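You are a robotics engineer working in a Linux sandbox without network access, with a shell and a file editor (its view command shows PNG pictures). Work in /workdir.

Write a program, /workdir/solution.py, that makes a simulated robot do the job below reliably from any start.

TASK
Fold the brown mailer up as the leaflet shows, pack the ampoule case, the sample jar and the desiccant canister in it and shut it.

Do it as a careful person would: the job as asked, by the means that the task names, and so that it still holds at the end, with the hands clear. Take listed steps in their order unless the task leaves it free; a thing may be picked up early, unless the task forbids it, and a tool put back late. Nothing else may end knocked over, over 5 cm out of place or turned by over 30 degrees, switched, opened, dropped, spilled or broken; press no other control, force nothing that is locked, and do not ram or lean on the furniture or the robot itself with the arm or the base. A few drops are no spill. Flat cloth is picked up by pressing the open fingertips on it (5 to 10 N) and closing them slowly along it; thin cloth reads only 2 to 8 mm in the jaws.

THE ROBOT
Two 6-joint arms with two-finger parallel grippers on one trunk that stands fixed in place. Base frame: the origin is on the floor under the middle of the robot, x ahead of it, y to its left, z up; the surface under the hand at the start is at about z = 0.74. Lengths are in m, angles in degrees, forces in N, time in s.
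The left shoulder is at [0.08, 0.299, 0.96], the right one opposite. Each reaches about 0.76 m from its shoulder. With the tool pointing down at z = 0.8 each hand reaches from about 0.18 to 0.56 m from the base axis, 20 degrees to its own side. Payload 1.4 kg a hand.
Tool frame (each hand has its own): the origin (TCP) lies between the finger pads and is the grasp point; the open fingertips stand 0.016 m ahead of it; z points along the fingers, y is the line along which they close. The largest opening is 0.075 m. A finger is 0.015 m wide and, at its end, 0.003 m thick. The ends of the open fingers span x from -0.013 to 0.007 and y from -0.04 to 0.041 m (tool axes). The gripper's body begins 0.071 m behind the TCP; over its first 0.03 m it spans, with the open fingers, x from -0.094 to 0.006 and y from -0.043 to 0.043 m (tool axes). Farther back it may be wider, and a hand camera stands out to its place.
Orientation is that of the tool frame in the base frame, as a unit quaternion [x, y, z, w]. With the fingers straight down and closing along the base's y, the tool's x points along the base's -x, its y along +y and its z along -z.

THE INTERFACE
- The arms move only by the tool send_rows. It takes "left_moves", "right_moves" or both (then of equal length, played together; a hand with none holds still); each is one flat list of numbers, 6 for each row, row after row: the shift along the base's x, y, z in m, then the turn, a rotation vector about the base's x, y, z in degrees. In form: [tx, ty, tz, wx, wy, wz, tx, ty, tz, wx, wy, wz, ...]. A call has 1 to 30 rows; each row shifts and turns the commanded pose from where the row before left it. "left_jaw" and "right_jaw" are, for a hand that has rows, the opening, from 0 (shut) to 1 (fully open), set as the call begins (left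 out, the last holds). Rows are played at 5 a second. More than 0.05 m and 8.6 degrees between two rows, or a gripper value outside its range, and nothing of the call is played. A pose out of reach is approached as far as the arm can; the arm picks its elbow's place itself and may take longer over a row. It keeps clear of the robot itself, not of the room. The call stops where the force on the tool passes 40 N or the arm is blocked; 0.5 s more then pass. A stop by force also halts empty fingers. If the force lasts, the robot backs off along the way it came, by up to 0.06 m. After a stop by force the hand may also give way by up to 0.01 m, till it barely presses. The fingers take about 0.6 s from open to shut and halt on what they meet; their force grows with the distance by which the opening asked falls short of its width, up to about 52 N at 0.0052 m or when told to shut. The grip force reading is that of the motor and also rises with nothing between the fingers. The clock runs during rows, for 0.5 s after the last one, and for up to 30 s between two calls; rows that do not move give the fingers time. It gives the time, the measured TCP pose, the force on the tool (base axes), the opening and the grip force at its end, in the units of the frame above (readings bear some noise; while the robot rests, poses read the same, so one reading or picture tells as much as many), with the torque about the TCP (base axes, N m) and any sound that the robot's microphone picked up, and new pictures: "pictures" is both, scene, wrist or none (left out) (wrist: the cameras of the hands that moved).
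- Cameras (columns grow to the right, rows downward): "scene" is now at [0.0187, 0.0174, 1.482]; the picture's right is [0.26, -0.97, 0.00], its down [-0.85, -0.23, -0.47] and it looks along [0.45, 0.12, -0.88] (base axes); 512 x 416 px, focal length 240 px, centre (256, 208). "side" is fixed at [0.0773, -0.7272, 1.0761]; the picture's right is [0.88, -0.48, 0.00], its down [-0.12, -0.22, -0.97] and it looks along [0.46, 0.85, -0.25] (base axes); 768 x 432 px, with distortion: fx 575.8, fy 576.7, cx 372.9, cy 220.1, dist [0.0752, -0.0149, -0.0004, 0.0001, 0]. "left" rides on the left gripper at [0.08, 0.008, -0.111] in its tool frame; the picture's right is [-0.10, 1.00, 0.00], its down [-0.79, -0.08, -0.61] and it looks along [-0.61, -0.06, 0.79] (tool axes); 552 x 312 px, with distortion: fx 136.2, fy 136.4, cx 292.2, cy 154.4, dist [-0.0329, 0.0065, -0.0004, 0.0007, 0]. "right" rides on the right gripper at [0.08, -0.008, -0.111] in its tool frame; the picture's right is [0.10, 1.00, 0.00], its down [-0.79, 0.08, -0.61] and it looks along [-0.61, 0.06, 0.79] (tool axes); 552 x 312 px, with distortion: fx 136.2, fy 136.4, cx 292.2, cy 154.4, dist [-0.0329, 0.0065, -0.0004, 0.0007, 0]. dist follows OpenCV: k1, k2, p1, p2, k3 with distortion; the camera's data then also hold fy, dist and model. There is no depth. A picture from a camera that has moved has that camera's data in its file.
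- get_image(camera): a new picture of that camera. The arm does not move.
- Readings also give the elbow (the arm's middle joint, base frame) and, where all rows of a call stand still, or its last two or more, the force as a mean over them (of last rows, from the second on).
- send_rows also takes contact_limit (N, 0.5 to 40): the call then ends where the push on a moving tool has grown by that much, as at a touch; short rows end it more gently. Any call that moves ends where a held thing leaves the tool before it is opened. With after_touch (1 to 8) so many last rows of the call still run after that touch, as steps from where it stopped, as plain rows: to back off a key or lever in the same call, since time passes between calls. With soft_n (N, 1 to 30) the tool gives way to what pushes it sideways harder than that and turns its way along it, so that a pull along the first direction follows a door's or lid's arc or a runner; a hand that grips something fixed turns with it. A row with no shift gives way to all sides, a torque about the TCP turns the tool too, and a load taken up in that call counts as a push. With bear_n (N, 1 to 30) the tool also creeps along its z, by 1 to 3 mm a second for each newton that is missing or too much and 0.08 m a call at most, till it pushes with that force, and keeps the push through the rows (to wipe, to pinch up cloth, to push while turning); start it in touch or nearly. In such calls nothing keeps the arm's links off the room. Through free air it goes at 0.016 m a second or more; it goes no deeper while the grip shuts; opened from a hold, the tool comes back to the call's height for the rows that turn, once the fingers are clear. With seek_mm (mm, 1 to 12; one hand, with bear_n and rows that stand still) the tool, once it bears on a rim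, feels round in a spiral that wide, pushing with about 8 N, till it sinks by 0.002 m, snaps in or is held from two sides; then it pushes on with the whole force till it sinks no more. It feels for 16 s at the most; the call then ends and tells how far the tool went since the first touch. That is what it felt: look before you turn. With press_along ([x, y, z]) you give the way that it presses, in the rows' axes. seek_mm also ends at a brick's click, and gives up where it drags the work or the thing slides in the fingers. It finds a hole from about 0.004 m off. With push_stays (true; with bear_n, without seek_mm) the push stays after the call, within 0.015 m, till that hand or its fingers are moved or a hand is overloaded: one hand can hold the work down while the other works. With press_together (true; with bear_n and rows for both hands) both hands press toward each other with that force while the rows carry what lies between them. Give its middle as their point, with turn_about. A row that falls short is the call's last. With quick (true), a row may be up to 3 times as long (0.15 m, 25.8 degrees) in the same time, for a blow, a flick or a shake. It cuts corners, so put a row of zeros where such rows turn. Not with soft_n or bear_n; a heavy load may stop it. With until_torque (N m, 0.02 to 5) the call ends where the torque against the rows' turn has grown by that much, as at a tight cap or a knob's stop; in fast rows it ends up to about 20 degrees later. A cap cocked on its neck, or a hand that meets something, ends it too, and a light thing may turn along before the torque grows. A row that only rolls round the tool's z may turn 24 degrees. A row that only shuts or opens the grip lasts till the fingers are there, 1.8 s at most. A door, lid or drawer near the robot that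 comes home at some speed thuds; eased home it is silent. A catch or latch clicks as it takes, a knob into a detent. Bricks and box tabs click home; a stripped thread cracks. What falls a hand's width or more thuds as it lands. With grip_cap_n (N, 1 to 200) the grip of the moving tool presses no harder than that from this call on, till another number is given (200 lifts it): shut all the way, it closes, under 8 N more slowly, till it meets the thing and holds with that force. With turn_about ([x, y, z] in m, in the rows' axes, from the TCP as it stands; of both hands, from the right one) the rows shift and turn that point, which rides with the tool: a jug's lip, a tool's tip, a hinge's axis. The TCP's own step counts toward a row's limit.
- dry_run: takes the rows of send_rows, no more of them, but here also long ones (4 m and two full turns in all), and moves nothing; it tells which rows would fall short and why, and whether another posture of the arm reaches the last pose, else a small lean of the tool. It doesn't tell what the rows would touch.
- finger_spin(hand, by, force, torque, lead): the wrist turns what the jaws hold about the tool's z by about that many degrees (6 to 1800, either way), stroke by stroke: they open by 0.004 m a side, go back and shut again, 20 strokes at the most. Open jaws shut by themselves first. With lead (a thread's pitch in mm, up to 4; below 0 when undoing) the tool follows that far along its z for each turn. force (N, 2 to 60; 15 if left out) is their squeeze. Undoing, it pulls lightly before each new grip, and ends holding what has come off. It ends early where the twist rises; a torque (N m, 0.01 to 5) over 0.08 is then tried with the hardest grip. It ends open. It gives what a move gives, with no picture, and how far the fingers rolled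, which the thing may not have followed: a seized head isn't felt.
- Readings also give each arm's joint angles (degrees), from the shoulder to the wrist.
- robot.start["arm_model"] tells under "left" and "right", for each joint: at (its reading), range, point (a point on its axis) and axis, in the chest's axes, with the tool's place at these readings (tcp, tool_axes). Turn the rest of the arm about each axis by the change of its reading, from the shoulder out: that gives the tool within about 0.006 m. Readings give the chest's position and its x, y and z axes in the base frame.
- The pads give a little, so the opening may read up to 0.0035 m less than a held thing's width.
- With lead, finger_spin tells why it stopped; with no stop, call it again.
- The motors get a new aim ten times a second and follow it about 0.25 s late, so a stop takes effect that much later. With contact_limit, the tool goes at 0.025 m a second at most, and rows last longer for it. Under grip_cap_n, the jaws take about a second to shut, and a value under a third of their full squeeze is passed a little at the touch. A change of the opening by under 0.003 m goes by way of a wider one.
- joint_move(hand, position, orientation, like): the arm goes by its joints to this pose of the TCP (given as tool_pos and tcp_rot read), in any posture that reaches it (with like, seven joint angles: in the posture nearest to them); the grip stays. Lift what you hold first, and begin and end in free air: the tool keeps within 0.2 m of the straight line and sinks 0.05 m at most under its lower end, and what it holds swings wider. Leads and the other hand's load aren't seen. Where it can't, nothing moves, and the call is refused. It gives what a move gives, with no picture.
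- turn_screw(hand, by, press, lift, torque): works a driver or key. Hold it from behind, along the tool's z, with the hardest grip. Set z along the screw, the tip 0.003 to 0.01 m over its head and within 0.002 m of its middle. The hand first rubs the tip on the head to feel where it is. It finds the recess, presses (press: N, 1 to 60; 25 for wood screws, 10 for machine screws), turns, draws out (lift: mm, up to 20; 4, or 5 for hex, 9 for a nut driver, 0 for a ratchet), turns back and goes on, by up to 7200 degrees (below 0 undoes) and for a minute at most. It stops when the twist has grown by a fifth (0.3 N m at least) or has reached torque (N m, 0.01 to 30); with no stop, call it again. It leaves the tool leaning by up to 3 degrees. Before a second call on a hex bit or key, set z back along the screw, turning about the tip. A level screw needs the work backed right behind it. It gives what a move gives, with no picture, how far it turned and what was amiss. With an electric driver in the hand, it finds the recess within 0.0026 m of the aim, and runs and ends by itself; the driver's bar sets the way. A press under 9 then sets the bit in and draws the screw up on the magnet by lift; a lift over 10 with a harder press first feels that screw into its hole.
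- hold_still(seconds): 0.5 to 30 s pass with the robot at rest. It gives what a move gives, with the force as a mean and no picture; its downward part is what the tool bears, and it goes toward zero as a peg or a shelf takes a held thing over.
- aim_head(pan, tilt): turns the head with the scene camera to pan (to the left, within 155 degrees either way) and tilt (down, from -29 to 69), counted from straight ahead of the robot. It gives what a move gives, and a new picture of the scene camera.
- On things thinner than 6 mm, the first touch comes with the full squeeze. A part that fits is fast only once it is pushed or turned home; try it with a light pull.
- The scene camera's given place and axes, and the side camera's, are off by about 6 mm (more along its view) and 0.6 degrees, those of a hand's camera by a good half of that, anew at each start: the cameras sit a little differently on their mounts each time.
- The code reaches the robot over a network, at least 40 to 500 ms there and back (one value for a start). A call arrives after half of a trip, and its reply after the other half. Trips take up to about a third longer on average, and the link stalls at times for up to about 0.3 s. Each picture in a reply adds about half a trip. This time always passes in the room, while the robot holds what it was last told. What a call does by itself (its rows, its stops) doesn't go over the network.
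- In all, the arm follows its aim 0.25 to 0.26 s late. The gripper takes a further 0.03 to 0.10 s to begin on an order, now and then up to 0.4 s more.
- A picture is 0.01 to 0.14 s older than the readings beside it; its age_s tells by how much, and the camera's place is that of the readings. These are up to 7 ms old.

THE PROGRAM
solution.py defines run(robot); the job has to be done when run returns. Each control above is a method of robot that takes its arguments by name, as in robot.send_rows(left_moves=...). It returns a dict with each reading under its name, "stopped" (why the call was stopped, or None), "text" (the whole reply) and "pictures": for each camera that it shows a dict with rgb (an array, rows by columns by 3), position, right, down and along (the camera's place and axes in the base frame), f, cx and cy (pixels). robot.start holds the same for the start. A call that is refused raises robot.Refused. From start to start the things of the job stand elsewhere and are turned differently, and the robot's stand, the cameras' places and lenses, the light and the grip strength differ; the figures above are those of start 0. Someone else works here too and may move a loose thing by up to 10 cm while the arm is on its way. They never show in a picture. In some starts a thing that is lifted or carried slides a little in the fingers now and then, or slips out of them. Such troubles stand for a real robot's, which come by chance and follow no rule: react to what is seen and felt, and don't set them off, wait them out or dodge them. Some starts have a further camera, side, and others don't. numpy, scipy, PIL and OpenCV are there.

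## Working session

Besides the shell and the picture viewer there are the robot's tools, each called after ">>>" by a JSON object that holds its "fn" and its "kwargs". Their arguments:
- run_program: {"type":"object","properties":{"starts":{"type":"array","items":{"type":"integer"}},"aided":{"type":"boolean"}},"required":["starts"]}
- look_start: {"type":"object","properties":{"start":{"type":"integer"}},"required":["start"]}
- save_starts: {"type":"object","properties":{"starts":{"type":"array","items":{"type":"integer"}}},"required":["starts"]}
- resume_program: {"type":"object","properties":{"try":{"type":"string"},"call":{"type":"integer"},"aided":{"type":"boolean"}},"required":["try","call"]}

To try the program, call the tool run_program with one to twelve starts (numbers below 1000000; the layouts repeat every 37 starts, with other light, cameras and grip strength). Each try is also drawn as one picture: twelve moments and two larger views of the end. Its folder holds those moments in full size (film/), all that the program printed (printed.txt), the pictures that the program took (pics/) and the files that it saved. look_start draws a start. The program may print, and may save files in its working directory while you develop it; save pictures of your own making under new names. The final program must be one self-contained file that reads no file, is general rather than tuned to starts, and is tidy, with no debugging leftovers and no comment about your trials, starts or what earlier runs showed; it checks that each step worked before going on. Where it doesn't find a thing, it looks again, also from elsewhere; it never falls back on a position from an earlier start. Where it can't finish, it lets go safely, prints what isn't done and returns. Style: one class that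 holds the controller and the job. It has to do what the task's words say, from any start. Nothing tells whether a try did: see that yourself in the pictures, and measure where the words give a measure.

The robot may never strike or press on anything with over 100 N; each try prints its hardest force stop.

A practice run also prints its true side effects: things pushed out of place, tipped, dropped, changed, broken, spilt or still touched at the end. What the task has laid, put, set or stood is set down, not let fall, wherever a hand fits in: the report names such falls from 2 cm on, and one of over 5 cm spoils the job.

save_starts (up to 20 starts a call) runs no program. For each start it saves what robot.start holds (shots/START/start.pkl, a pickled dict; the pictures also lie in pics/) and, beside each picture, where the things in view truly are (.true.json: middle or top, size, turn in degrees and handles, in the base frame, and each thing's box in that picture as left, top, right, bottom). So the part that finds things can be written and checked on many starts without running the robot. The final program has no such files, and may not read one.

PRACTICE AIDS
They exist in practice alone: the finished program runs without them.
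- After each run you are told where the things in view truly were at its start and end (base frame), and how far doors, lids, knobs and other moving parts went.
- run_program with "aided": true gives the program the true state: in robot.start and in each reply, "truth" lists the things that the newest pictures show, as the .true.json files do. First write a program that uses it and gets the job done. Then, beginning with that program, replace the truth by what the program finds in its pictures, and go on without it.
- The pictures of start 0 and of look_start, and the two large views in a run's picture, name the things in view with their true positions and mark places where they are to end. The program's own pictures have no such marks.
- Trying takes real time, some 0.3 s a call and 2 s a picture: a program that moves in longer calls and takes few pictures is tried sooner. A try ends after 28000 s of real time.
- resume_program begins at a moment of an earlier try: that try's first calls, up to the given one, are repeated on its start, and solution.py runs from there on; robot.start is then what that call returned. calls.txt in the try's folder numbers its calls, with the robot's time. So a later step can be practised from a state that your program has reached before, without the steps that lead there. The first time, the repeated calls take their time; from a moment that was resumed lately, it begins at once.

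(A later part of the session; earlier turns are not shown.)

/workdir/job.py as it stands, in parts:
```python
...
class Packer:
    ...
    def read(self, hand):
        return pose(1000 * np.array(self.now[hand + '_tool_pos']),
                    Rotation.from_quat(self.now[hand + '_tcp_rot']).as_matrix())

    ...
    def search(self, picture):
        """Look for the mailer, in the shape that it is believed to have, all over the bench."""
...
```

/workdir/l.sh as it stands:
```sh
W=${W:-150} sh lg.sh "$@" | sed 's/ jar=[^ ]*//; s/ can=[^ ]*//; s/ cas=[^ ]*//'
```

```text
truly, at the start (base frame, m): brown mailer middle [0.326, 0.148, 0.741], turned -94.0 degrees; ampoule case middle [0.49, -0.206, 0.749], turned -59.0 degrees; brown mailer inside top [0.33, 0.147, 0.743], turned -94.0 degrees; sample jar middle [0.481, 0.323, 0.752], turned 78.0 degrees; desiccant canister middle [0.476, 0.428, 0.748], turned 67.0 degrees; brown mailer right wall top middle [0.314, -0.007, 0.741], turned to 0.0 degrees (shut 90.0, open 0.0); brown mailer right inner wall middle [0.312, -0.039, 0.741], turned to 0.0 degrees (shut 90.0, open 0.0); brown mailer right front ear middle [0.236, 0.04, 0.741], turned to -0.0 degrees (shut 90.0, open 0.0); brown mailer right outer wall middle [0.317, 0.025, 0.741], turned to -0.0 degrees (shut 90.0, open 0.0); brown mailer right back ear middle [0.399, 0.028, 0.741], turned to 0.0 degrees (shut 90.0, open 0.0); brown mailer front wall middle [0.243, 0.154, 0.741], turned to 0.0 degrees (shut 90.0, open 0.0); brown mailer left front ear middle [0.252, 0.267, 0.741], turned to -0.0 degrees (shut 90.0, open 0.0); brown mailer left outer wall middle [0.335, 0.27, 0.741], turned to -0.0 degrees (shut 90.0, open 0.0); brown mailer left wall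 top middle [0.337, 0.302, 0.741], turned to 0.0 degrees (shut 90.0, open 0.0); brown mailer left inner wall middle [0.339, 0.334, 0.741], turned to 0.0 degrees (shut 90.0, open 0.0); brown mailer back wall middle [0.409, 0.142, 0.741], turned to -0.0 degrees (shut 90.0, open 0.0)
truly, at the end (base frame, m): brown mailer middle [0.426, 0.053, 0.741], turned -89.0 degrees; ampoule case middle [0.432, 0.012, 0.752], turned 1.0 degrees; brown mailer inside top [0.43, 0.053, 0.743], turned -89.0 degrees; sample jar middle [0.449, 0.09, 0.755], turned 78.0 degrees; desiccant canister middle [0.406, 0.064, 0.751], turned 52.0 degrees; brown mailer left wall top middle [0.424, 0.143, 0.799], turned to 92.9 degrees (shut 90.0, open 0.0); brown mailer left front ear middle [0.394, 0.143, 0.769], turned to 89.5 degrees (shut 90.0, open 0.0); hose plug middle [0.39, -0.405, 0.747], turned -180.0 degrees; brown mailer left outer wall middle [0.424, 0.147, 0.771], turned to 89.5 degrees (shut 90.0, open 0.0); brown mailer left inner wall middle [0.424, 0.139, 0.771], turned to 86.4 degrees (shut 90.0, open 0.0); brown mailer left lid wing middle [0.431, 0.132, 0.776], turned to 98.2 degrees (shut 90.0, open 0.0); hose plug middle [0.345, -0.445, 0.747], turned -180.0 degrees; brown mailer left back ear middle [0.457, 0.144, 0.771], turned to 89.6 degrees (shut 90.0, open 0.0); hose plug middle [0.3, -0.49, 0.747], turned -180.0 degrees; brown mailer lid middle [0.432, 0.053, 0.797], turned to 97.3 degrees (shut 90.0, open 0.0); brown mailer front wall middle [0.372, 0.052, 0.77], turned to 89.5 degrees (shut 90.0, open 0.0)
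truly, parts that move: brown mailer right wall top turns from 90 (shut) to 0 (open) degrees: 0 at the start, 0 to 99.4 on the way, 83.2 at the end; brown mailer right inner wall turns from 90 (shut) to 0 (open) degrees: 0 at the start, 0 to 110.2 on the way, 96 at the end; brown mailer right front ear turns from 90 (shut) to 0 (open) degrees: -0 at the start, -76.9 to 148.2 on the way, 89.5 at the end; brown mailer right outer wall turns from 90 (shut) to 0 (open) degrees: -0 at the start, -0 to 90.5 on the way, 89.5 at the end; brown mailer right back ear turns from 90 (shut) to 0 (open) degrees: 0 at the start, -77.7 to 168.8 on the way, 89.6 at the end; brown mailer front wall turns from 90 (shut) to 0 (open) degrees: 0 at the start, 0 to 160.6 on the way, 89.5 at the end; brown mailer left front ear turns from 90 (shut) to 0 (open) degrees: -0 at the start, -76.9 to 162 on the way, 89.5 at the end; brown mailer left outer wall turns from 90 (shut) to 0 (open) degrees: -0 at the start, -0 to 90.5 on the way, 89.5 at the end
Setback with the front wall: stopped in row 5 (right hand): the arm was blocked; the commanded pose is now the measured one
The mailer is folded, packed and shut.

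start 211: the program ran to its end; ended at 1242 s after 579 calls; force stops 1, the hardest at 40 N; side effects: none; picture: runs/092_start211/film.png
truly, at the start (base frame, m): brown mailer middle [0.444, 0.139, 0.741], turned 143.0 degrees; ampoule case middle [0.42, -0.238, 0.749], turned -62.0 degrees; brown mailer inside top [0.441, 0.136, 0.743], turned 143.0 degrees; sample jar middle [0.508, 0.315, 0.752], turned 3.0 degrees; desiccant canister middle [0.439, 0.413, 0.748], turned -29.0 degrees; brown mailer tuck flap middle [0.297, -0.054, 0.741], turned to -0.0 degrees (shut 90.0, open 0.0); brown mailer right lid wing middle [0.262, 0.07, 0.741], turned to 0.0 degrees (shut 90.0, open 0.0); brown mailer lid middle [0.344, 0.008, 0.741], turned to -0.0 degrees (shut 90.0, open 0.0); brown mailer back wall middle [0.394, 0.073, 0.741], turned to -0.0 degrees (shut 90.0, open 0.0); brown mailer right back ear middle [0.304, 0.142, 0.741], turned to 0.0 degrees (shut 90.0, open 0.0); brown mailer right inner wall middle [0.295, 0.252, 0.741], turned to 0.0 degrees (shut 90.0, open 0.0); brown mailer left lid wing middle [0.426, -0.055, 0.741], turned to 0.0 degrees (shut 90.0, open 0.0); brown mailer right wall top middle [0.32, 0.232, 0.741], turned to 0.0 degrees (shut 90.0, open 0.0); brown mailer right outer wall middle [0.346, 0.213, 0.741], turned to -0.0 degrees (shut 90.0, open 0.0); brown mailer right front ear middle [0.403, 0.273, 0.741], turned to -0.0 degrees (shut 90.0, open 0.0); brown mailer left back ear middle [0.485, 0.005, 0.741], turned to 0.0 degrees (shut 90.0, open 0.0)
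truly, at the end (base frame, m): brown mailer middle [0.413, -0.009, 0.741], turned -101.0 degrees; ampoule case middle [0.403, -0.047, 0.752], turned -13.0 degrees; brown mailer inside top [0.417, -0.009, 0.743], turned -101.0 degrees; sample jar middle [0.435, 0.027, 0.755], turned -10.0 degrees; desiccant canister middle [0.394, 0.004, 0.751], turned -27.0 degrees; brown mailer right lid wing middle [0.429, -0.092, 0.851], turned to 98.2 degrees (shut 90.0, open 0.0); brown mailer tuck flap middle [0.438, -0.014, 0.914], turned to 63.8 degrees (shut 90.0, open 0.0); brown mailer left lid wing middle [0.459, 0.063, 0.851], turned to 97.5 degrees (shut 90.0, open 0.0); brown mailer right wall top middle [0.395, -0.097, 0.8], turned to 80.8 degrees (shut 90.0, open 0.0); brown mailer left wall top middle [0.43, 0.08, 0.799], turned to 92.9 degrees (shut 90.0, open 0.0); brown mailer right outer wall middle [0.395, -0.1, 0.771], turned to 89.6 degrees (shut 90.0, open 0.0); brown mailer right front ear middle [0.365, -0.091, 0.769], turned to 89.5 degrees (shut 90.0, open 0.0); brown mailer right inner wall middle [0.396, -0.093, 0.772], turned to 98.4 degrees (shut 90.0, open 0.0); brown mailer left front ear middle [0.401, 0.086, 0.769], turned to 89.5 degrees (shut 90.0, open 0.0); brown mailer right back ear middle [0.426, -0.103, 0.77], turned to 89.5 degrees (shut 90.0, open 0.0); brown mailer lid middle [0.465, -0.019, 0.852], turned to 5.9 degrees (shut 90.0, open 0.0)
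truly, parts that move: brown mailer tuck flap turns from 90 (shut) to 0 (open) degrees: -0 at the start, -1.8 to 115.8 on the way, 63.8 at the end; brown mailer right lid wing turns from 90 (shut) to 0 (open) degrees: 0 at the start, 0 to 172 on the way, 98.2 at the end; brown mailer lid turns from 90 (shut) to 0 (open) degrees: -0 at the start, -82.9 to 81.2 on the way, 5.9 at the end; brown mailer back wall turns from 90 (shut) to 0 (open) degrees: -0 at the start, -0.3 to 160.5 on the way, 87.9 at the end; brown mailer right back ear turns from 90 (shut) to 0 (open) degrees: 0 at the start, -76.7 to 162.5 on the way, 89.5 at the end; brown mailer right inner wall turns from 90 (shut) to 0 (open) degrees: 0 at the start, 0 to 110.4 on the way, 98.4 at the end; brown mailer left lid wing turns from 90 (shut) to 0 (open) degrees: 0 at the start, 0 to 172 on the way, 97.5 at the end; brown mailer right wall top turns from 90 (shut) to 0 (open) degrees: 0 at the start, 0 to 99.1 on the way, 80.8 at the end
Setback with the front wall: stopped in row 4 (right hand): the arm was blocked; the commanded pose is now the measured one
Setback with packing the ampoule case: the ampoule case has moved
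Setback with shutting the lid: the fingers do not hold the tuck against the wings
Setback with shutting the lid: the right hand has strayed from its way
Setback with shutting the lid: the right hand has strayed from its way
Setback with shutting the lid: the right hand has strayed from its way
Setback with shutting the lid: stopped in row 3 (right hand): the held thing left the tool; the commanded pose is now the measured one
Setback with shutting the lid: stopped in row 3 (right hand): the held thing left the tool; the commanded pose is now the measured one
Setback with shutting the lid: stopped in row 3 (right hand): the held thing left the tool; the commanded pose is now the measured one
Gave up: could not manage shutting the lid. Not done: shutting the lid.

start 212: the program ran to its end; ended at 868 s after 400 calls; force stops 1, the hardest at 40 N; side effects: none; picture: runs/092_start212/film.png
truly, at the start (base frame, m): brown mailer middle [0.475, 0.176, 0.741], turned -127.0 degrees; ampoule case middle [0.326, -0.146, 0.749], turned -103.0 degrees; brown mailer inside top [0.479, 0.174, 0.743], turned -127.0 degrees; sample jar middle [0.502, 0.399, 0.752], turned -130.0 degrees; desiccant canister middle [0.369, 0.455, 0.748], turned 80.0 degrees; brown mailer right inner wall middle [0.363, 0.027, 0.741], turned to 0.0 degrees (shut 90.0, open 0.0); brown mailer right wall top middle [0.382, 0.053, 0.741], turned to 0.0 degrees (shut 90.0, open 0.0); brown mailer front wall middle [0.409, 0.226, 0.741], turned to 0.0 degrees (shut 90.0, open 0.0); brown mailer right outer wall middle [0.402, 0.079, 0.741], turned to -0.0 degrees (shut 90.0, open 0.0); brown mailer right front ear middle [0.342, 0.135, 0.741], turned to -0.0 degrees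 (shut 90.0, open 0.0); brown mailer left front ear middle [0.479, 0.316, 0.741], turned to -0.0 degrees (shut 90.0, open 0.0); brown mailer right back ear middle [0.472, 0.036, 0.741], turned to 0.0 degrees (shut 90.0, open 0.0); brown mailer left outer wall middle [0.549, 0.274, 0.741], turned to -0.0 degrees (shut 90.0, open 0.0); brown mailer left wall top middle [0.569, 0.3, 0.741], turned to 0.0 degrees (shut 90.0, open 0.0); brown mailer left inner wall middle [0.588, 0.325, 0.741], turned to 0.0 degrees (shut 90.0, open 0.0); brown mailer right lid wing middle [0.545, -0.006, 0.741], turned to 0.0 degrees (shut 90.0, open 0.0)
truly, at the end (base frame, m): brown mailer middle [0.438, 0.065, 0.741], turned -92.0 degrees; ampoule case middle [0.439, 0.025, 0.752], turned 178.0 degrees; brown mailer inside top [0.442, 0.065, 0.743], turned -92.0 degrees; sample jar middle [0.457, 0.101, 0.755], turned -143.0 degrees; desiccant canister middle [0.421, 0.075, 0.751], turned 53.0 degrees; brown mailer left wall top middle [0.441, 0.155, 0.8], turned to 81.0 degrees (shut 90.0, open 0.0); brown mailer left front ear middle [0.411, 0.156, 0.769], turned to 89.5 degrees (shut 90.0, open 0.0); brown mailer left outer wall middle [0.441, 0.158, 0.771], turned to 89.6 degrees (shut 90.0, open 0.0); brown mailer left inner wall middle [0.441, 0.151, 0.772], turned to 98.2 degrees (shut 90.0, open 0.0); hose plug middle [0.395, -0.395, 0.747], turned -180.0 degrees; brown mailer left lid wing middle [0.449, 0.143, 0.776], turned to 98.1 degrees (shut 90.0, open 0.0); hose plug middle [0.44, -0.355, 0.747], turned -180.0 degrees; hose plug middle [0.35, -0.44, 0.747], turned -180.0 degrees; brown mailer left back ear middle [0.474, 0.154, 0.771], turned to 89.7 degrees (shut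 90.0, open 0.0); brown mailer lid middle [0.446, 0.064, 0.797], turned to 98.4 degrees (shut 90.0, open 0.0); hose plug middle [0.305, -0.475, 0.747], turned -180.0 degrees
truly, parts that move: brown mailer right inner wall turns from 90 (shut) to 0 (open) degrees: 0 at the start, 0 to 111.1 on the way, 98.4 at the end; brown mailer right wall top turns from 90 (shut) to 0 (open) degrees: 0 at the start, -0.1 to 99.3 on the way, 80.8 at the end; brown mailer front wall turns from 90 (shut) to 0 (open) degrees: 0 at the start, 0 to 160.8 on the way, 90 at the end; brown mailer right outer wall turns from 90 (shut) to 0 (open) degrees: -0 at the start, -6 to 90.5 on the way, 89.6 at the end; brown mailer right front ear turns from 90 (shut) to 0 (open) degrees: -0 at the start, -77.9 to 154.3 on the way, 89.5 at the end; brown mailer left front ear turns from 90 (shut) to 0 (open) degrees: -0 at the start, -77.9 to 159.7 on the way, 89.5 at the end; brown mailer right back ear turns from 90 (shut) to 0 (open) degrees: 0 at the start, -77.6 to 165.6 on the way, 89.5 at the end; brown mailer left outer wall turns from 90 (shut) to 0 (open) degrees: -0 at the start, -0 to 90.5 on the way, 89.6 at the end
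Setback with laying out the blank: stopped in row 6 (right hand): the force on the tool passed its limit at 40 N (the readings are from after the stop); the commanded pose is now the measured one
The mailer is folded, packed and shut.

start 198: the program ran to its end; ended at 888 s after 380 calls; force stops 0; side effects: none; picture: runs/092_start198/film.png
truly, at the start (base frame, m): brown mailer middle [0.383, -0.077, 0.741], turned 37.0 degrees; ampoule case middle [0.382, -0.33, 0.749], turned 64.0 degrees; brown mailer inside top [0.381, -0.074, 0.743], turned 37.0 degrees; sample jar middle [0.456, 0.255, 0.752], turned 12.0 degrees; desiccant canister middle [0.369, 0.293, 0.748], turned 107.0 degrees; brown mailer tuck flap middle [0.237, 0.116, 0.741], turned to -0.0 degrees (shut 90.0, open 0.0); brown mailer lid middle [0.284, 0.054, 0.741], turned to -0.0 degrees (shut 90.0, open 0.0); brown mailer left back ear middle [0.243, -0.08, 0.741], turned to 0.0 degrees (shut 90.0, open 0.0); brown mailer left outer wall middle [0.285, -0.151, 0.741], turned to -0.0 degrees (shut 90.0, open 0.0); brown mailer left wall top middle [0.259, -0.17, 0.741], turned to 0.0 degrees (shut 90.0, open 0.0); brown mailer right lid wing middle [0.366, 0.117, 0.741], turned to 0.0 degrees (shut 90.0, open 0.0); brown mailer left lid wing middle [0.201, -0.007, 0.741], turned to 0.0 degrees (shut 90.0, open 0.0); brown mailer left inner wall middle [0.234, -0.189, 0.741], turned to 0.0 degrees (shut 90.0, open 0.0); brown mailer back wall middle [0.333, -0.011, 0.741], turned to -0.0 degrees (shut 90.0, open 0.0); brown mailer left front ear middle [0.341, -0.21, 0.741], turned to -0.0 degrees (shut 90.0, open 0.0); brown mailer right back ear middle [0.424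, 0.057, 0.741], turned to 0.0 degrees (shut 90.0, open 0.0)
truly, at the end (base frame, m): brown mailer middle [0.44, 0.056, 0.741], turned -89.0 degrees; ampoule case middle [0.446, 0.012, 0.752], turned 0.0 degrees; brown mailer inside top [0.444, 0.056, 0.743], turned -89.0 degrees; sample jar middle [0.461, 0.091, 0.755], turned 19.0 degrees; desiccant canister middle [0.424, 0.064, 0.751], turned 111.0 degrees; brown mailer left wall top middle [0.439, 0.146, 0.8], turned to 80.9 degrees (shut 90.0, open 0.0); brown mailer left front ear middle [0.409, 0.146, 0.769], turned to 89.5 degrees (shut 90.0, open 0.0); brown mailer left outer wall middle [0.439, 0.149, 0.771], turned to 89.6 degrees (shut 90.0, open 0.0); brown mailer left inner wall middle [0.439, 0.142, 0.772], turned to 98.3 degrees (shut 90.0, open 0.0); brown mailer left lid wing middle [0.446, 0.135, 0.776], turned to 98.5 degrees (shut 90.0, open 0.0); brown mailer left back ear middle [0.472, 0.146, 0.771], turned to 89.6 degrees (shut 90.0, open 0.0); hose plug middle [0.39, -0.455, 0.747], turned -180.0 degrees; brown mailer lid middle [0.446, 0.056, 0.797], turned to 97.2 degrees (shut 90.0, open 0.0); hose plug middle [0.345, -0.495, 0.747], turned -180.0 degrees; brown mailer front wall middle [0.386, 0.055, 0.77], turned to 90.3 degrees (shut 90.0, open 0.0); brown mailer tuck flap middle [0.392, 0.055, 0.769], turned to 81.7 degrees (shut 90.0, open 0.0)
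truly, parts that move: brown mailer tuck flap turns from 90 (shut) to 0 (open) degrees: -0 at the start, -1.3 to 116.5 on the way, 81.7 at the end; brown mailer lid turns from 90 (shut) to 0 (open) degrees: -0 at the start, -79.7 to 97.3 on the way, 97.2 at the end; brown mailer left back ear turns from 90 (shut) to 0 (open) degrees: 0 at the start, -65.3 to 158.9 on the way, 89.6 at the end; brown mailer left outer wall turns from 90 (shut) to 0 (open) degrees: -0 at the start, -0 to 90.5 on the way, 89.6 at the end; brown mailer left wall top turns from 90 (shut) to 0 (open) degrees: 0 at the start, -0.3 to 99.4 on the way, 80.9 at the end; brown mailer right lid wing turns from 90 (shut) to 0 (open) degrees: 0 at the start, 0 to 172 on the way, 98.3 at the end; brown mailer left lid wing turns from 90 (shut) to 0 (open) degrees: 0 at the start, 0 to 172 on the way, 98.5 at the end; brown mailer left inner wall turns from 90 (shut) to 0 (open) degrees: 0 at the start, -0.2 to 107.7 on the way, 98.3 at the end
The mailer is folded, packed and shut.
```

```bash
cd /workdir; grep -n "stage 8" runs/092_start211/out.txt; awk '/== stage 8/,0' runs/092_start211/out.txt | sed 's/ jar=[^ ]*//; s/ can=[^ ]*//; s/ cas=[^ ]*//' | cut -c1-150 | head -150
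```

```text
362:== stage 8 call 354 t=773
== stage 8 call 354 t=773
-- shutting the lid call 354 t=773 cpu=28
355 press_rim/fly L -90,-12,87 e0,-2,-3 F0,0,0 g5 back=90
356 press_rim/touch L -91,-13,63 e-2,-3,-2 F0,0,-4 g5 
357 press_rim/press L -88,-15,59 e2,-5,-6 F2,-1,-24 g4 
358 lower_lid/fly R 103,166,126 e0,1,1 F0,0,0
359 lower_lid R 57,165,125 e-1,0,0 F0,0,0 Lrim=82
360 lower_lid R 59,-48,126 e1,1,-5 F0,-1,-1 back=89 Lbe=91 Lfe=91 lid=59 tuck=0
361 lower_lid R 61,-70,66 e3,0,-6 F0,-1,0 back=90 tuck=1 M=437,60,-91/0
362 lower_lid R 108,3,183 e0,1,-2 F0,0,0 lid=51
363 SEE 437,63,-90 err 0,3,1 lid=51(51) tuck=4(1) s r 0.4s 
-- shutting the lid call 363 t=802 cpu=29
364 fold_tuck/fly R 31,-86,165 e3,0,-6 F0,-1,1 g50
365 fold_tuck R 29,-47,140 e1,0,-4 F1,-2,2 g50 
366 fold_tuck/pinch grip 2.2/51N tuck=2
367 fold_tuck R 29,62,163 e1,0,2 F1,-1,0 g2 back=83 lid=-9 tuck=98 M=437,60,-90/0
369 fold_tuck R 28,3,166 e0,1,-3 F2,-3,1 g2 lid=24 tuck=55 M=437,59,-90/0
370 fold_tuck/pinch grip 2.2/51N 
371 fold_tuck grip 50.5/0N lid=17
372 fold_tuck R 30,-43,180 e2,1,-2 F0,-1,0 g50 
373 tuck_in/fly R 9,46,215 e1,0,-2 F0,0,0 g59
374 tuck_in R 11,3,175 e3,2,-3 F1,-2,0 g59 lid=36 tuck=58
375 tuck_in R 12,-17,147 e4,5,-4 F1,-1,0 g59 lid=52 tuck=63
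376 tuck_in R 14,-16,130 e6,5,-4 F0,1,-1 g59 lid=57 tuck=70
377 tuck_in R 14,-13,114 e6,1,-7 F0,3,-1 g58 lid=61 tuck=84
378 tuck_in R 14,-7,104 e6,-5,-9 F-1,6,-3 g58 lid=62 tuck=96
379 tuck_in R 14,-9,103 e6,-5,-9 F0,6,-3 g46 lid=61 tuck=104 M=438,59,-90/0
380 STOP tuck_in stopped in row 5 (right hand): the held thing left the tool; the commanded pose is now the measured one
381 tuck_in L -84,-14,57 e6,-5,-8 F1,-2,-25 g6 back=84 Linn=96 Lrim=83 lid=65 tuck=79 M=449,56,-84/0
382 tuck_in grip 30.9/1N
382 tuck_in grip 30.9/1N 
!! Setback with shutting the lid: the fingers do not hold the tuck against the wings
383 let_go R 14,-12,104 e0,0,0 F0,0,0 g31
384 let_go grip 30.7/1N 
385 let_go/release R 14,-6,148 e-1,6,-1 F0,-1,1 g31 Lrim=84 lid=40 tuck=63
386 let_go L -84,-12,60 e0,2,4 F1,0,-2 g5 tuck=64 M=449,55,-84/0
387 let_go grip 21.3/0N Lbe=89 Lfe=90
388 let_go/release L -87,-22,92 e-4,-8,-9 F0,1,2 g21 
389 look_at_lid/stand_by L -176,-10,179 e-6,-10,-11 F1,-3,10 g21 R 172,7,190 e2,7,0 F-1,-1,0 g31 tuck=63 M=449,53,-83/0
391 settle r 0,1,0 l 0,0,0 
394 SEARCH 455,55,-83
394 SEE 450,55,-83 err 1,2,0 lid=32 tuck=70(63) s l r 1.2s 
-- shutting the lid call 394 t=864 cpu=30
395 press_rim/fly L -90,-12,89 e0,-2,-1 F0,0,0 g5 lid=30
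396 press_rim/touch L -93,-15,61 e-4,-5,-4 F1,0,-4 g5 
397 press_rim/press L -90,-17,58 e0,-7,-7 F2,-1,-24 g4 Lbe=91 Lfe=91
398 fold_tuck/fly R 30,-54,178 e2,-2,-2 F-2,3,-1 g74 M=450,53,-83/0
399 fold_tuck R 28,-9,163 e0,-1,-1 F0,1,0 g74 
400 fold_tuck/pinch grip 2.2/51N lid=26 tuck=51 M=449,53,-83/0
401 fold_tuck R 27,60,162 e-1,-1,1 F0,1,0 g2 lid=-12 tuck=102
403 fold_tuck R 26,1,169 e-2,0,0 F1,-1,0 g2 lid=21 Rrim=81 Rwin=98 tuck=59 M=450,52,-83/0
404 fold_tuck/pinch grip 2.2/51N 
405 fold_tuck grip 49.5/0N lid=13
406 fold_tuck R 28,-44,182 e0,-1,0 F-1,2,0 g50 
408 tuck_in R 10,1,176 e2,1,-2 F0,-1,0 g58 lid=33 tuck=65
409 tuck_in R 11,-19,150 e3,3,-1 F1,-1,-1 g58 lid=46 tuck=69
410 tuck_in R 13,-16,130 e5,5,-2 F1,0,-1 g58 lid=51 tuck=84
411 tuck_in R 13,-9,116 e5,4,-3 F0,3,-2 g58 lid=54 tuck=99
412 tuck_in R 13,8,110 e5,12,0 F0,2,-2 g58 lid=32
413 tuck_in R 11,19,115 e3,34,10 F1,-3,0 g49 back=86 lid=20 tuck=114 M=449,51,-83/0
!! Setback with shutting the lid: the right hand has strayed from its way
414 let_go R 11,19,114 e1,0,-1 F0,0,0 g49
415 let_go grip 64.4/0N lid=15 tuck=65
416 let_go/release R 34,7,150 e0,1,0 F1,-1,1 g64 lid=16
417 let_go L -87,-16,62 e0,3,4 F1,0,-2 g5 M=449,50,-83/0
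418 let_go grip 21.0/0N Lbe=89 Lfe=90
420 look_at_lid/stand_by L -184,21,190 e-1,0,0 F0,0,0 g21 R 171,-21,184 e2,-1,-6 F0,0,2 g64 Rbe=89
420 SEE 450,53,-84 err 1,3,-1 lid=18 tuck=64(65) s l r 0.7s 
-- shutting the lid call 420 t=925 cpu=32
421 press_rim/fly L -89,-11,90 e1,-1,1 F0,0,0 g5 lid=15
422 press_rim/touch L -93,-15,61 e-3,-5,-4 F0,1,-3 g5 Linn=95
423 press_rim/press L -91,-16,57 e-2,-6,-8 F2,-1,-25 g6 Lbe=91 Lfe=91 Linn=94 Lrim=86
424 fold_tuck/fly R 29,-36,182 e1,-2,-2 F-1,2,0 g54 Linn=93
425 fold_tuck R 28,10,170 e0,-1,0 F-1,1,-1 g54
426 fold_tuck/pinch grip 2.0/51N lid=14 tuck=62
427 fold_tuck R 29,61,162 e1,-1,1 F-1,2,0 g2 lid=-14 tuck=101
429 fold_tuck R 27,0,167 e-1,-1,-2 F0,1,-1 g2 Lrim=87 lid=19 tuck=58 M=449,49,-83/0
430 fold_tuck/pinch grip 2.0/50N 
431 fold_tuck grip 49.8/0N lid=12
432 fold_tuck R 30,-45,180 e2,-1,-2 F-2,3,-1 g50 Linn=92
433 tuck_in/fly R 9,44,216 e1,-2,-1 F0,1,0 g58
434 tuck_in R 10,1,176 e2,0,-2 F0,-1,0 g58 lid=30 tuck=65
435 tuck_in R 11,-18,152 e3,4,1 F0,1,-2 g58 lid=43 tuck=70
436 tuck_in R 13,-17,128 e5,3,-3 F0,1,-1 g58 Lrim=88 lid=51 tuck=86 M=449,48,-83/0
437 tuck_in R 13,-11,114 e5,1,-5 F0,3,-1 g58 lid=50 tuck=103
438 tuck_in R 17,18,109 e9,20,-2 F0,0,0 g58 Linn=91 Lrim=89 lid=19 tuck=65
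439 tuck_in R 15,16,110 e7,35,4 F2,-4,2 g46 lid=23 tuck=64 M=448,48,-84/0
!! Setback with shutting the lid: the right hand has strayed from its way
440 STOP let_go stopped in row 2 (right hand): the held thing left the tool; the commanded pose is now the measured one
441 let_go L -87,-15,56 e3,-5,-9 F1,-1,-25 g6 Lrim=88 lid=22 M=447,45,-84/0
442 let_go R 16,16,109 e0,0,0 F0,0,0 g46 
442 let_go R 16,16,109 e0,0,0 F0,0,0 g46 
443 let_go grip 45.7/0N 
444 let_go/release R 37,4,145 e-2,1,-1 F1,-1,1 g46 tuck=58 M=447,44,-84/0
445 let_go L -86,-14,60 e0,2,5 F1,0,-2 g6 
446 let_go grip 21.4/0N Lbe=89 Lfe=90
447 let_go/release L -93,-26,91 e-6,-10,-10 F1,1,2 g21 
448 look_at_lid/stand_by L -191,10,169 e-8,-10,-21 F1,-4,13 g21 R 170,-20,189 e1,0,-1 F0,0,1 g46 lid=13 Rbe=90 tuck=57 M=440,26,-91/0
450 settle r 0,1,0 l 0,-1,0 
453 SEARCH 445,25,-89
453 SEE 441,29,-90 err 1,3,1 lid=17(13) tuck=52(57) s l r 1.1s 
-- shutting the lid call 453 t=989 cpu=33
455 press_rim/touch L -92,-16,60 e-2,-6,-4 F0,0,-2 g5 Lbe=90
456 press_rim/press L -91,-18,57 e-1,-8,-8 F2,-1,-24 g6 Lbe=91 Lfe=91
457 fold_tuck/fly R 30,-26,195 e2,-1,-2 F-1,1,0 g50 Lrim=89
458 fold_tuck R 29,16,173 e1,-1,-2 F0,0,0 g50 
459 fold_tuck/pinch grip 2.3/51N lid=12 tuck=54
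460 fold_tuck R 29,60,162 e1,-2,1 F-1,2,-1 g2 lid=-15 tuck=102
462 fold_tuck R 27,1,168 e-1,0,-1 F1,-1,0 g2 lid=18 tuck=59 M=440,25,-90/0
463 fold_tuck/pinch grip 2.2/51N 
464 fold_tuck grip 49.9/0N lid=11 tuck=58
465 fold_tuck R 28,-43,182 e0,0,0 F-1,1,-1 g50 
467 tuck_in R 9,2,177 e1,1,-1 F1,-1,0 g58 Linn=90 lid=29 tuck=66
468 tuck_in R 10,-18,149 e2,3,-2 F1,-1,-1 g58 lid=44 tuck=73
469 tuck_in R 12,-16,131 e4,4,-3 F1,0,-1 g58 lid=49 tuck=85
470 tuck_in R 12,-10,115 e4,3,-4 F1,2,-1 g58 lid=51 tuck=102
471 tuck_in R 13,9,110 e5,13,-1 F0,2,-2 g58 lid=27 tuck=103
472 tuck_in R 10,17,114 e2,32,8 F1,-2,0 g48 back=88 Lrim=90 lid=17 tuck=116 M=439,24,-91/0
!! Setback with shutting the lid: the right hand has strayed from its way
473 let_go R 12,18,113 e2,1,0 F0,0,0 g48
474 let_go grip 63.7/0N lid=13 tuck=67 M=438,23,-91/0
475 let_go/release R 33,4,150 e-1,0,0 F0,0,0 g64 lid=14
476 let_go L -88,-16,61 e0,3,4 F0,0,-2 g5 Lbe=90 Lfe=90 Lrim=89
477 let_go grip 20.7/0N 
479 look_at_lid/stand_by L -171,-1,188 e-1,0,-2 F0,0,1 g21 R 171,2,189 e1,1,-1 F0,0,0 g64 Rinn=98 M=438,22,-91/0
479 SEE 438,24,-91 err 0,2,0 lid=15 tuck=71(67) s l r 0.8s 
-- shutting the lid call 479 t=1049 cpu=34
480 press_rim/fly L -90,-11,88 e0,-1,-1 F0,0,0 g4 lid=13
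481 press_rim/touch L -92,-15,61 e-2,-5,-4 F0,0,-3 g4 Lbe=89
482 press_rim/press L -90,-17,58 e-1,-7,-7 F2,-1,-25 g4 Lbe=90
483 fold_tuck/fly R 30,-36,178 e2,-1,-4 F-1,2,-1 g58
484 fold_tuck R 28,10,168 e0,0,-2 F1,-1,1 g58 
485 fold_tuck/pinch grip 2.2/51N lid=12 tuck=63
486 fold_tuck R 28,60,161 e0,-2,1 F-1,2,-1 g2 lid=-16 tuck=102
488 fold_tuck R 26,0,167 e-2,-1,-2 F0,0,-1 g2 lid=17 tuck=58 M=438,21,-91/0
489 fold_tuck/pinch grip 2.2/51N 
490 fold_tuck grip 50.0/0N lid=9
491 fold_tuck R 29,-45,182 e1,-1,0 F-2,3,-2 g50 
492 tuck_in/fly R 8,45,215 e0,-1,-2 F1,-1,1 g58
493 tuck_in R 9,1,177 e1,0,-2 F1,-1,0 g58 lid=27 tuck=66
494 tuck_in R 11,-18,147 e3,3,-4 F1,-2,0 g58 lid=41 tuck=76
495 tuck_in R 12,-17,131 e4,4,-3 F1,1,-1 g58 lid=46 tuck=86
496 tuck_in R 13,-11,115 e5,2,-5 F0,3,-1 g58 lid=48 tuck=103
497 tuck_in R 15,16,109 e7,19,-3 F1,0,0 g58 lid=16 tuck=67 M=438,21,-90/0
498 STOP tuck_in stopped in row 3 (right hand): the held thing left the tool; the commanded pose is now the measured one
498 tuck_in R 16,20,110 e8,38,3 F0,0,0 g59 lid=13 tuck=68 M=437,19,-92/0
!! Setback with shutting the lid: stopped in row 3 (right hand): the held thing left the tool; the commanded pose is now the measured one
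499 let_go L -88,-15,61 e0,0,0 F0,0,0 g4 lid=17 tuck=67
500 let_go grip 20.0/0N Lbe=89
501 let_go/release L -92,-24,97 e-4,-9,-9 F0,1,3 g20 
```

```bash
cd /workdir; cat > t_tk.py <<'E'
import sys,glob,re
for run in sys.argv[1:]:
  for f in sorted(glob.glob('runs/%s_start*/out.txt'%run)):
    L=open(f).read().split('== stage 8')
    if len(L)<2: continue
    lid=tuck=0; out=[]; 
    for l in L[1].split('\n'):
        if 'SEE' not in l:
            m=re.search(r' lid=(-?\d+)',l); lid=m[1] if m else lid
            m=re.search(r' tuck=(-?\d+)',l); tuck=m[1] if m else tuck
        if 'fold_tuck grip' in l: out.append('[%s]'%lid)
        if 'tuck_in R' in l:
            e=re.search(r' e(\S+)',l)[1].split(','); out.append('%s/%s(%s,%s)'%(lid,tuck,e[1],e[2]))
        if 'tuck_in grip' in l: out.append('G'+l.split()[3]+' %s/%s'%(lid,tuck))
        if 'STOP' in l: out.append('STOP')
        if '!!' in l: out.append('OK' if 'shut.' in l else 'XX'); break
    print(f[5:17],' '.join(out[:1]+out[2:10]+out[-1:]))
E
python t_tk.py 088 091 092
```

```text
088_start149 [16] 48/64(6,-3) 54/72(7,-4) 56/86(4,-4) 58/98(0,-6) 57/104(1,-5) G33.0/7N 55/116 62/116(6,-1) 71/116(7,1) XX
088_start153 [16] 50/61(2,-3) 54/74(4,-4) 57/88(2,-5) 58/99(-3,-7) 57/106(-2,-7) G34.9/5N 56/116 62/116(3,0) 70/116(4,3) OK
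088_start160 XX XX
088_start171 [20] 52/59(1,-5) 56/71(1,-5) 59/88(-1,-9) 59/101(-4,-11) 57/108(-2,-10) G34.4/11N 55/116 61/116(3,-2) 70/116(4,1) OK
088_start186 [18] 51/61(3,-3) 56/71(3,-4) 60/86(-1,-8) 61/97(-8,-10) 59/105(-8,-10) STOP G31.6/3N 60/106 G31.6/3N 60/106 XX
088_start188 [15] 49/68(1,-5) 55/77(1,-7) 57/92(-2,-9) 58/105(-7,-10) 56/111(-6,-9) G34.9/11N 55/116 62/116(-4,-5) 71/116(-4,-3) OK
088_start189 [17] 49/63(5,-1) 54/74(7,-1) 57/88(5,-2) 57/99(1,-3) 57/105(3,-2) G34.7/6N 55/116 63/116(8,3) 71/116(10,4) OK
088_start190 [18] 51/63(3,-6) 55/72(3,-6) 57/88(2,-6) 58/100(-2,-9) 57/106(0,-7) G34.0/10N 55/116 63/116(5,-3) 71/116(6,0) OK
088_start191 [15] 45/66(1,-1) 51/79(2,-3) 52/95(1,-3) 52/108(1,-4) 51/114(4,-2) G39.1/6N 53/116 60/116(3,-1) 68/116(5,1) OK
088_start197 XX XX
091_start185 [15] 47/66(1,-3) 50/78(3,-3) 52/94(2,-3) 53/105(-1,-3) 53/111(1,-2) G37.3/10N 52/116 60/116(3,0) 68/116(5,2) OK
091_start187 [15] 50/62(3,-4) 55/74(2,-4) 59/89(-2,-7) 60/102(-8,-9) 58/111(-7,-8) G31.7/12N 56/116 63/116(-3,-3) 72/116(-2,-1) XX
091_start192 [14] 49/64(3,-4) 54/76(3,-5) 58/90(-2,-9) 59/100(-8,-10) 58/107(-9,-10) G32.8/4N 56/116 64/116(-5,-7) 72/116(-5,-6) OK
091_start193 [16] 47/65(3,-2) 51/77(5,-2) 53/92(4,-2) 54/103(1,-3) 53/110(4,0) G36.5/11N 52/116 60/116(6,2) 68/116(8,5) OK
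091_start194 [14] 48/67(4,-3) 54/77(5,-3) 57/92(1,-5) 58/103(-4,-5) 57/110(-4,-5) G33.1/11N 56/116 64/116(-1,-2) 72/116(0,0) OK
091_start195 [12] 45/70(4,-2) 51/80(5,-4) 52/94(4,-3) 52/106(3,-3) 52/113(5,-1) G37.6/7N 52/116 60/116(6,1) 67/116(7,3) OK
091_start196 [13] 47/65(4,-2) 52/76(5,-2) 55/91(2,-3) 57/103(-2,-5) 56/109(-1,-4) G35.2/6N 54/116 62/116(2,-1) 70/116(3,1) OK
091_start199 [16] 48/66(3,-3) 52/77(5,-4) 54/91(3,-4) 55/104(2,-5) 54/110(4,-4) G36.7/7N 54/116 61/116(7,0) 68/116(8,3) OK
091_start200 [16] 51/62(2,-4) 56/73(2,-4) 60/87(-2,-7) 60/99(-8,-10) 59/106(-7,-9) G33.9/6N 57/116 65/116(-2,-5) 72/116(-1,-2) OK
091_start201 XX XX
091_start234 XX XX
092_start198 [16] 48/65(5,-1) 53/77(7,-1) 57/90(3,-2) 58/103(0,-5) 56/110(2,-4) G34.3/12N 54/116 62/116(5,1) 71/116(5,3) OK
092_start202 [16] 50/65(4,-3) 55/74(4,-3) 59/90(-1,-6) 59/102(-5,-8) 58/108(-5,-7) G31.2/2N 55/124 63/125(3,0) 72/124(5,3) OK
092_start203 [16] 49/65(3,-2) 54/77(2,-4) 57/93(0,-5) 57/105(-4,-6) 55/112(-1,-3) G35.4/8N 54/116 62/116(1,-1) 71/116(2,1) OK
092_start204 [13] 48/64(5,-1) 54/76(4,-2) 58/90(0,-4) 59/102(-5,-7) 58/109(-5,-6) G32.7/8N 55/116 63/116(-1,-1) 71/116(-1,1) OK
092_start205 [17] 50/62(4,-1) 56/74(5,-3) 59/90(2,-5) 60/100(-4,-8) 59/107(-3,-6) G32.8/8N 57/116 64/116(1,-2) 73/116(2,0) OK
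092_start206 [12] 47/67(4,-2) 54/76(2,-5) 58/90(-3,-7) 60/103(-10,-11) 59/106(-10,-11) G32.1/2N 58/114 66/115(-5,-9) 75/115(-5,-10) OK
092_start207 [16] 52/64(4,-7) 57/71(3,-8) 60/86(0,-9) 60/99(-5,-10) 60/105(-5,-9) G31.8/6N 58/116 66/116(-2,-6) 74/116(-1,-5) OK
092_start208 [18] 53/62(1,-4) 57/74(1,-5) 61/89(-4,-8) 62/101(-10,-10) 60/109(-10,-10) G33.5/9N 59/116 66/116(-6,-5) 74/116(-6,-3) OK
092_start209 [17] 50/63(4,-3) 56/76(5,-6) 58/90(2,-6) 60/101(-3,-7) 58/109(-3,-5) STOP G31.2/3N 57/118 G31.2/3N 57/118 OK
092_start210 [15] 50/64(4,-4) 56/73(3,-5) 58/90(-1,-7) 60/101(-7,-10) 59/108(-8,-9) G32.6/5N 58/116 64/116(-4,-3) 72/116(-5,-2) OK
092_start211 [17] 52/63(5,-4) 57/70(5,-4) 61/84(1,-7) 62/96(-5,-9) 61/104(-5,-9) STOP G30.9/1N 65/79 G30.9/1N 65/79 XX
092_start212 [17] 51/62(2,-3) 56/75(2,-5) 59/90(-1,-7) 60/102(-5,-8) 58/110(-4,-6) G33.5/6N 57/116 65/116(0,-3) 73/116(-1,-2) OK
```

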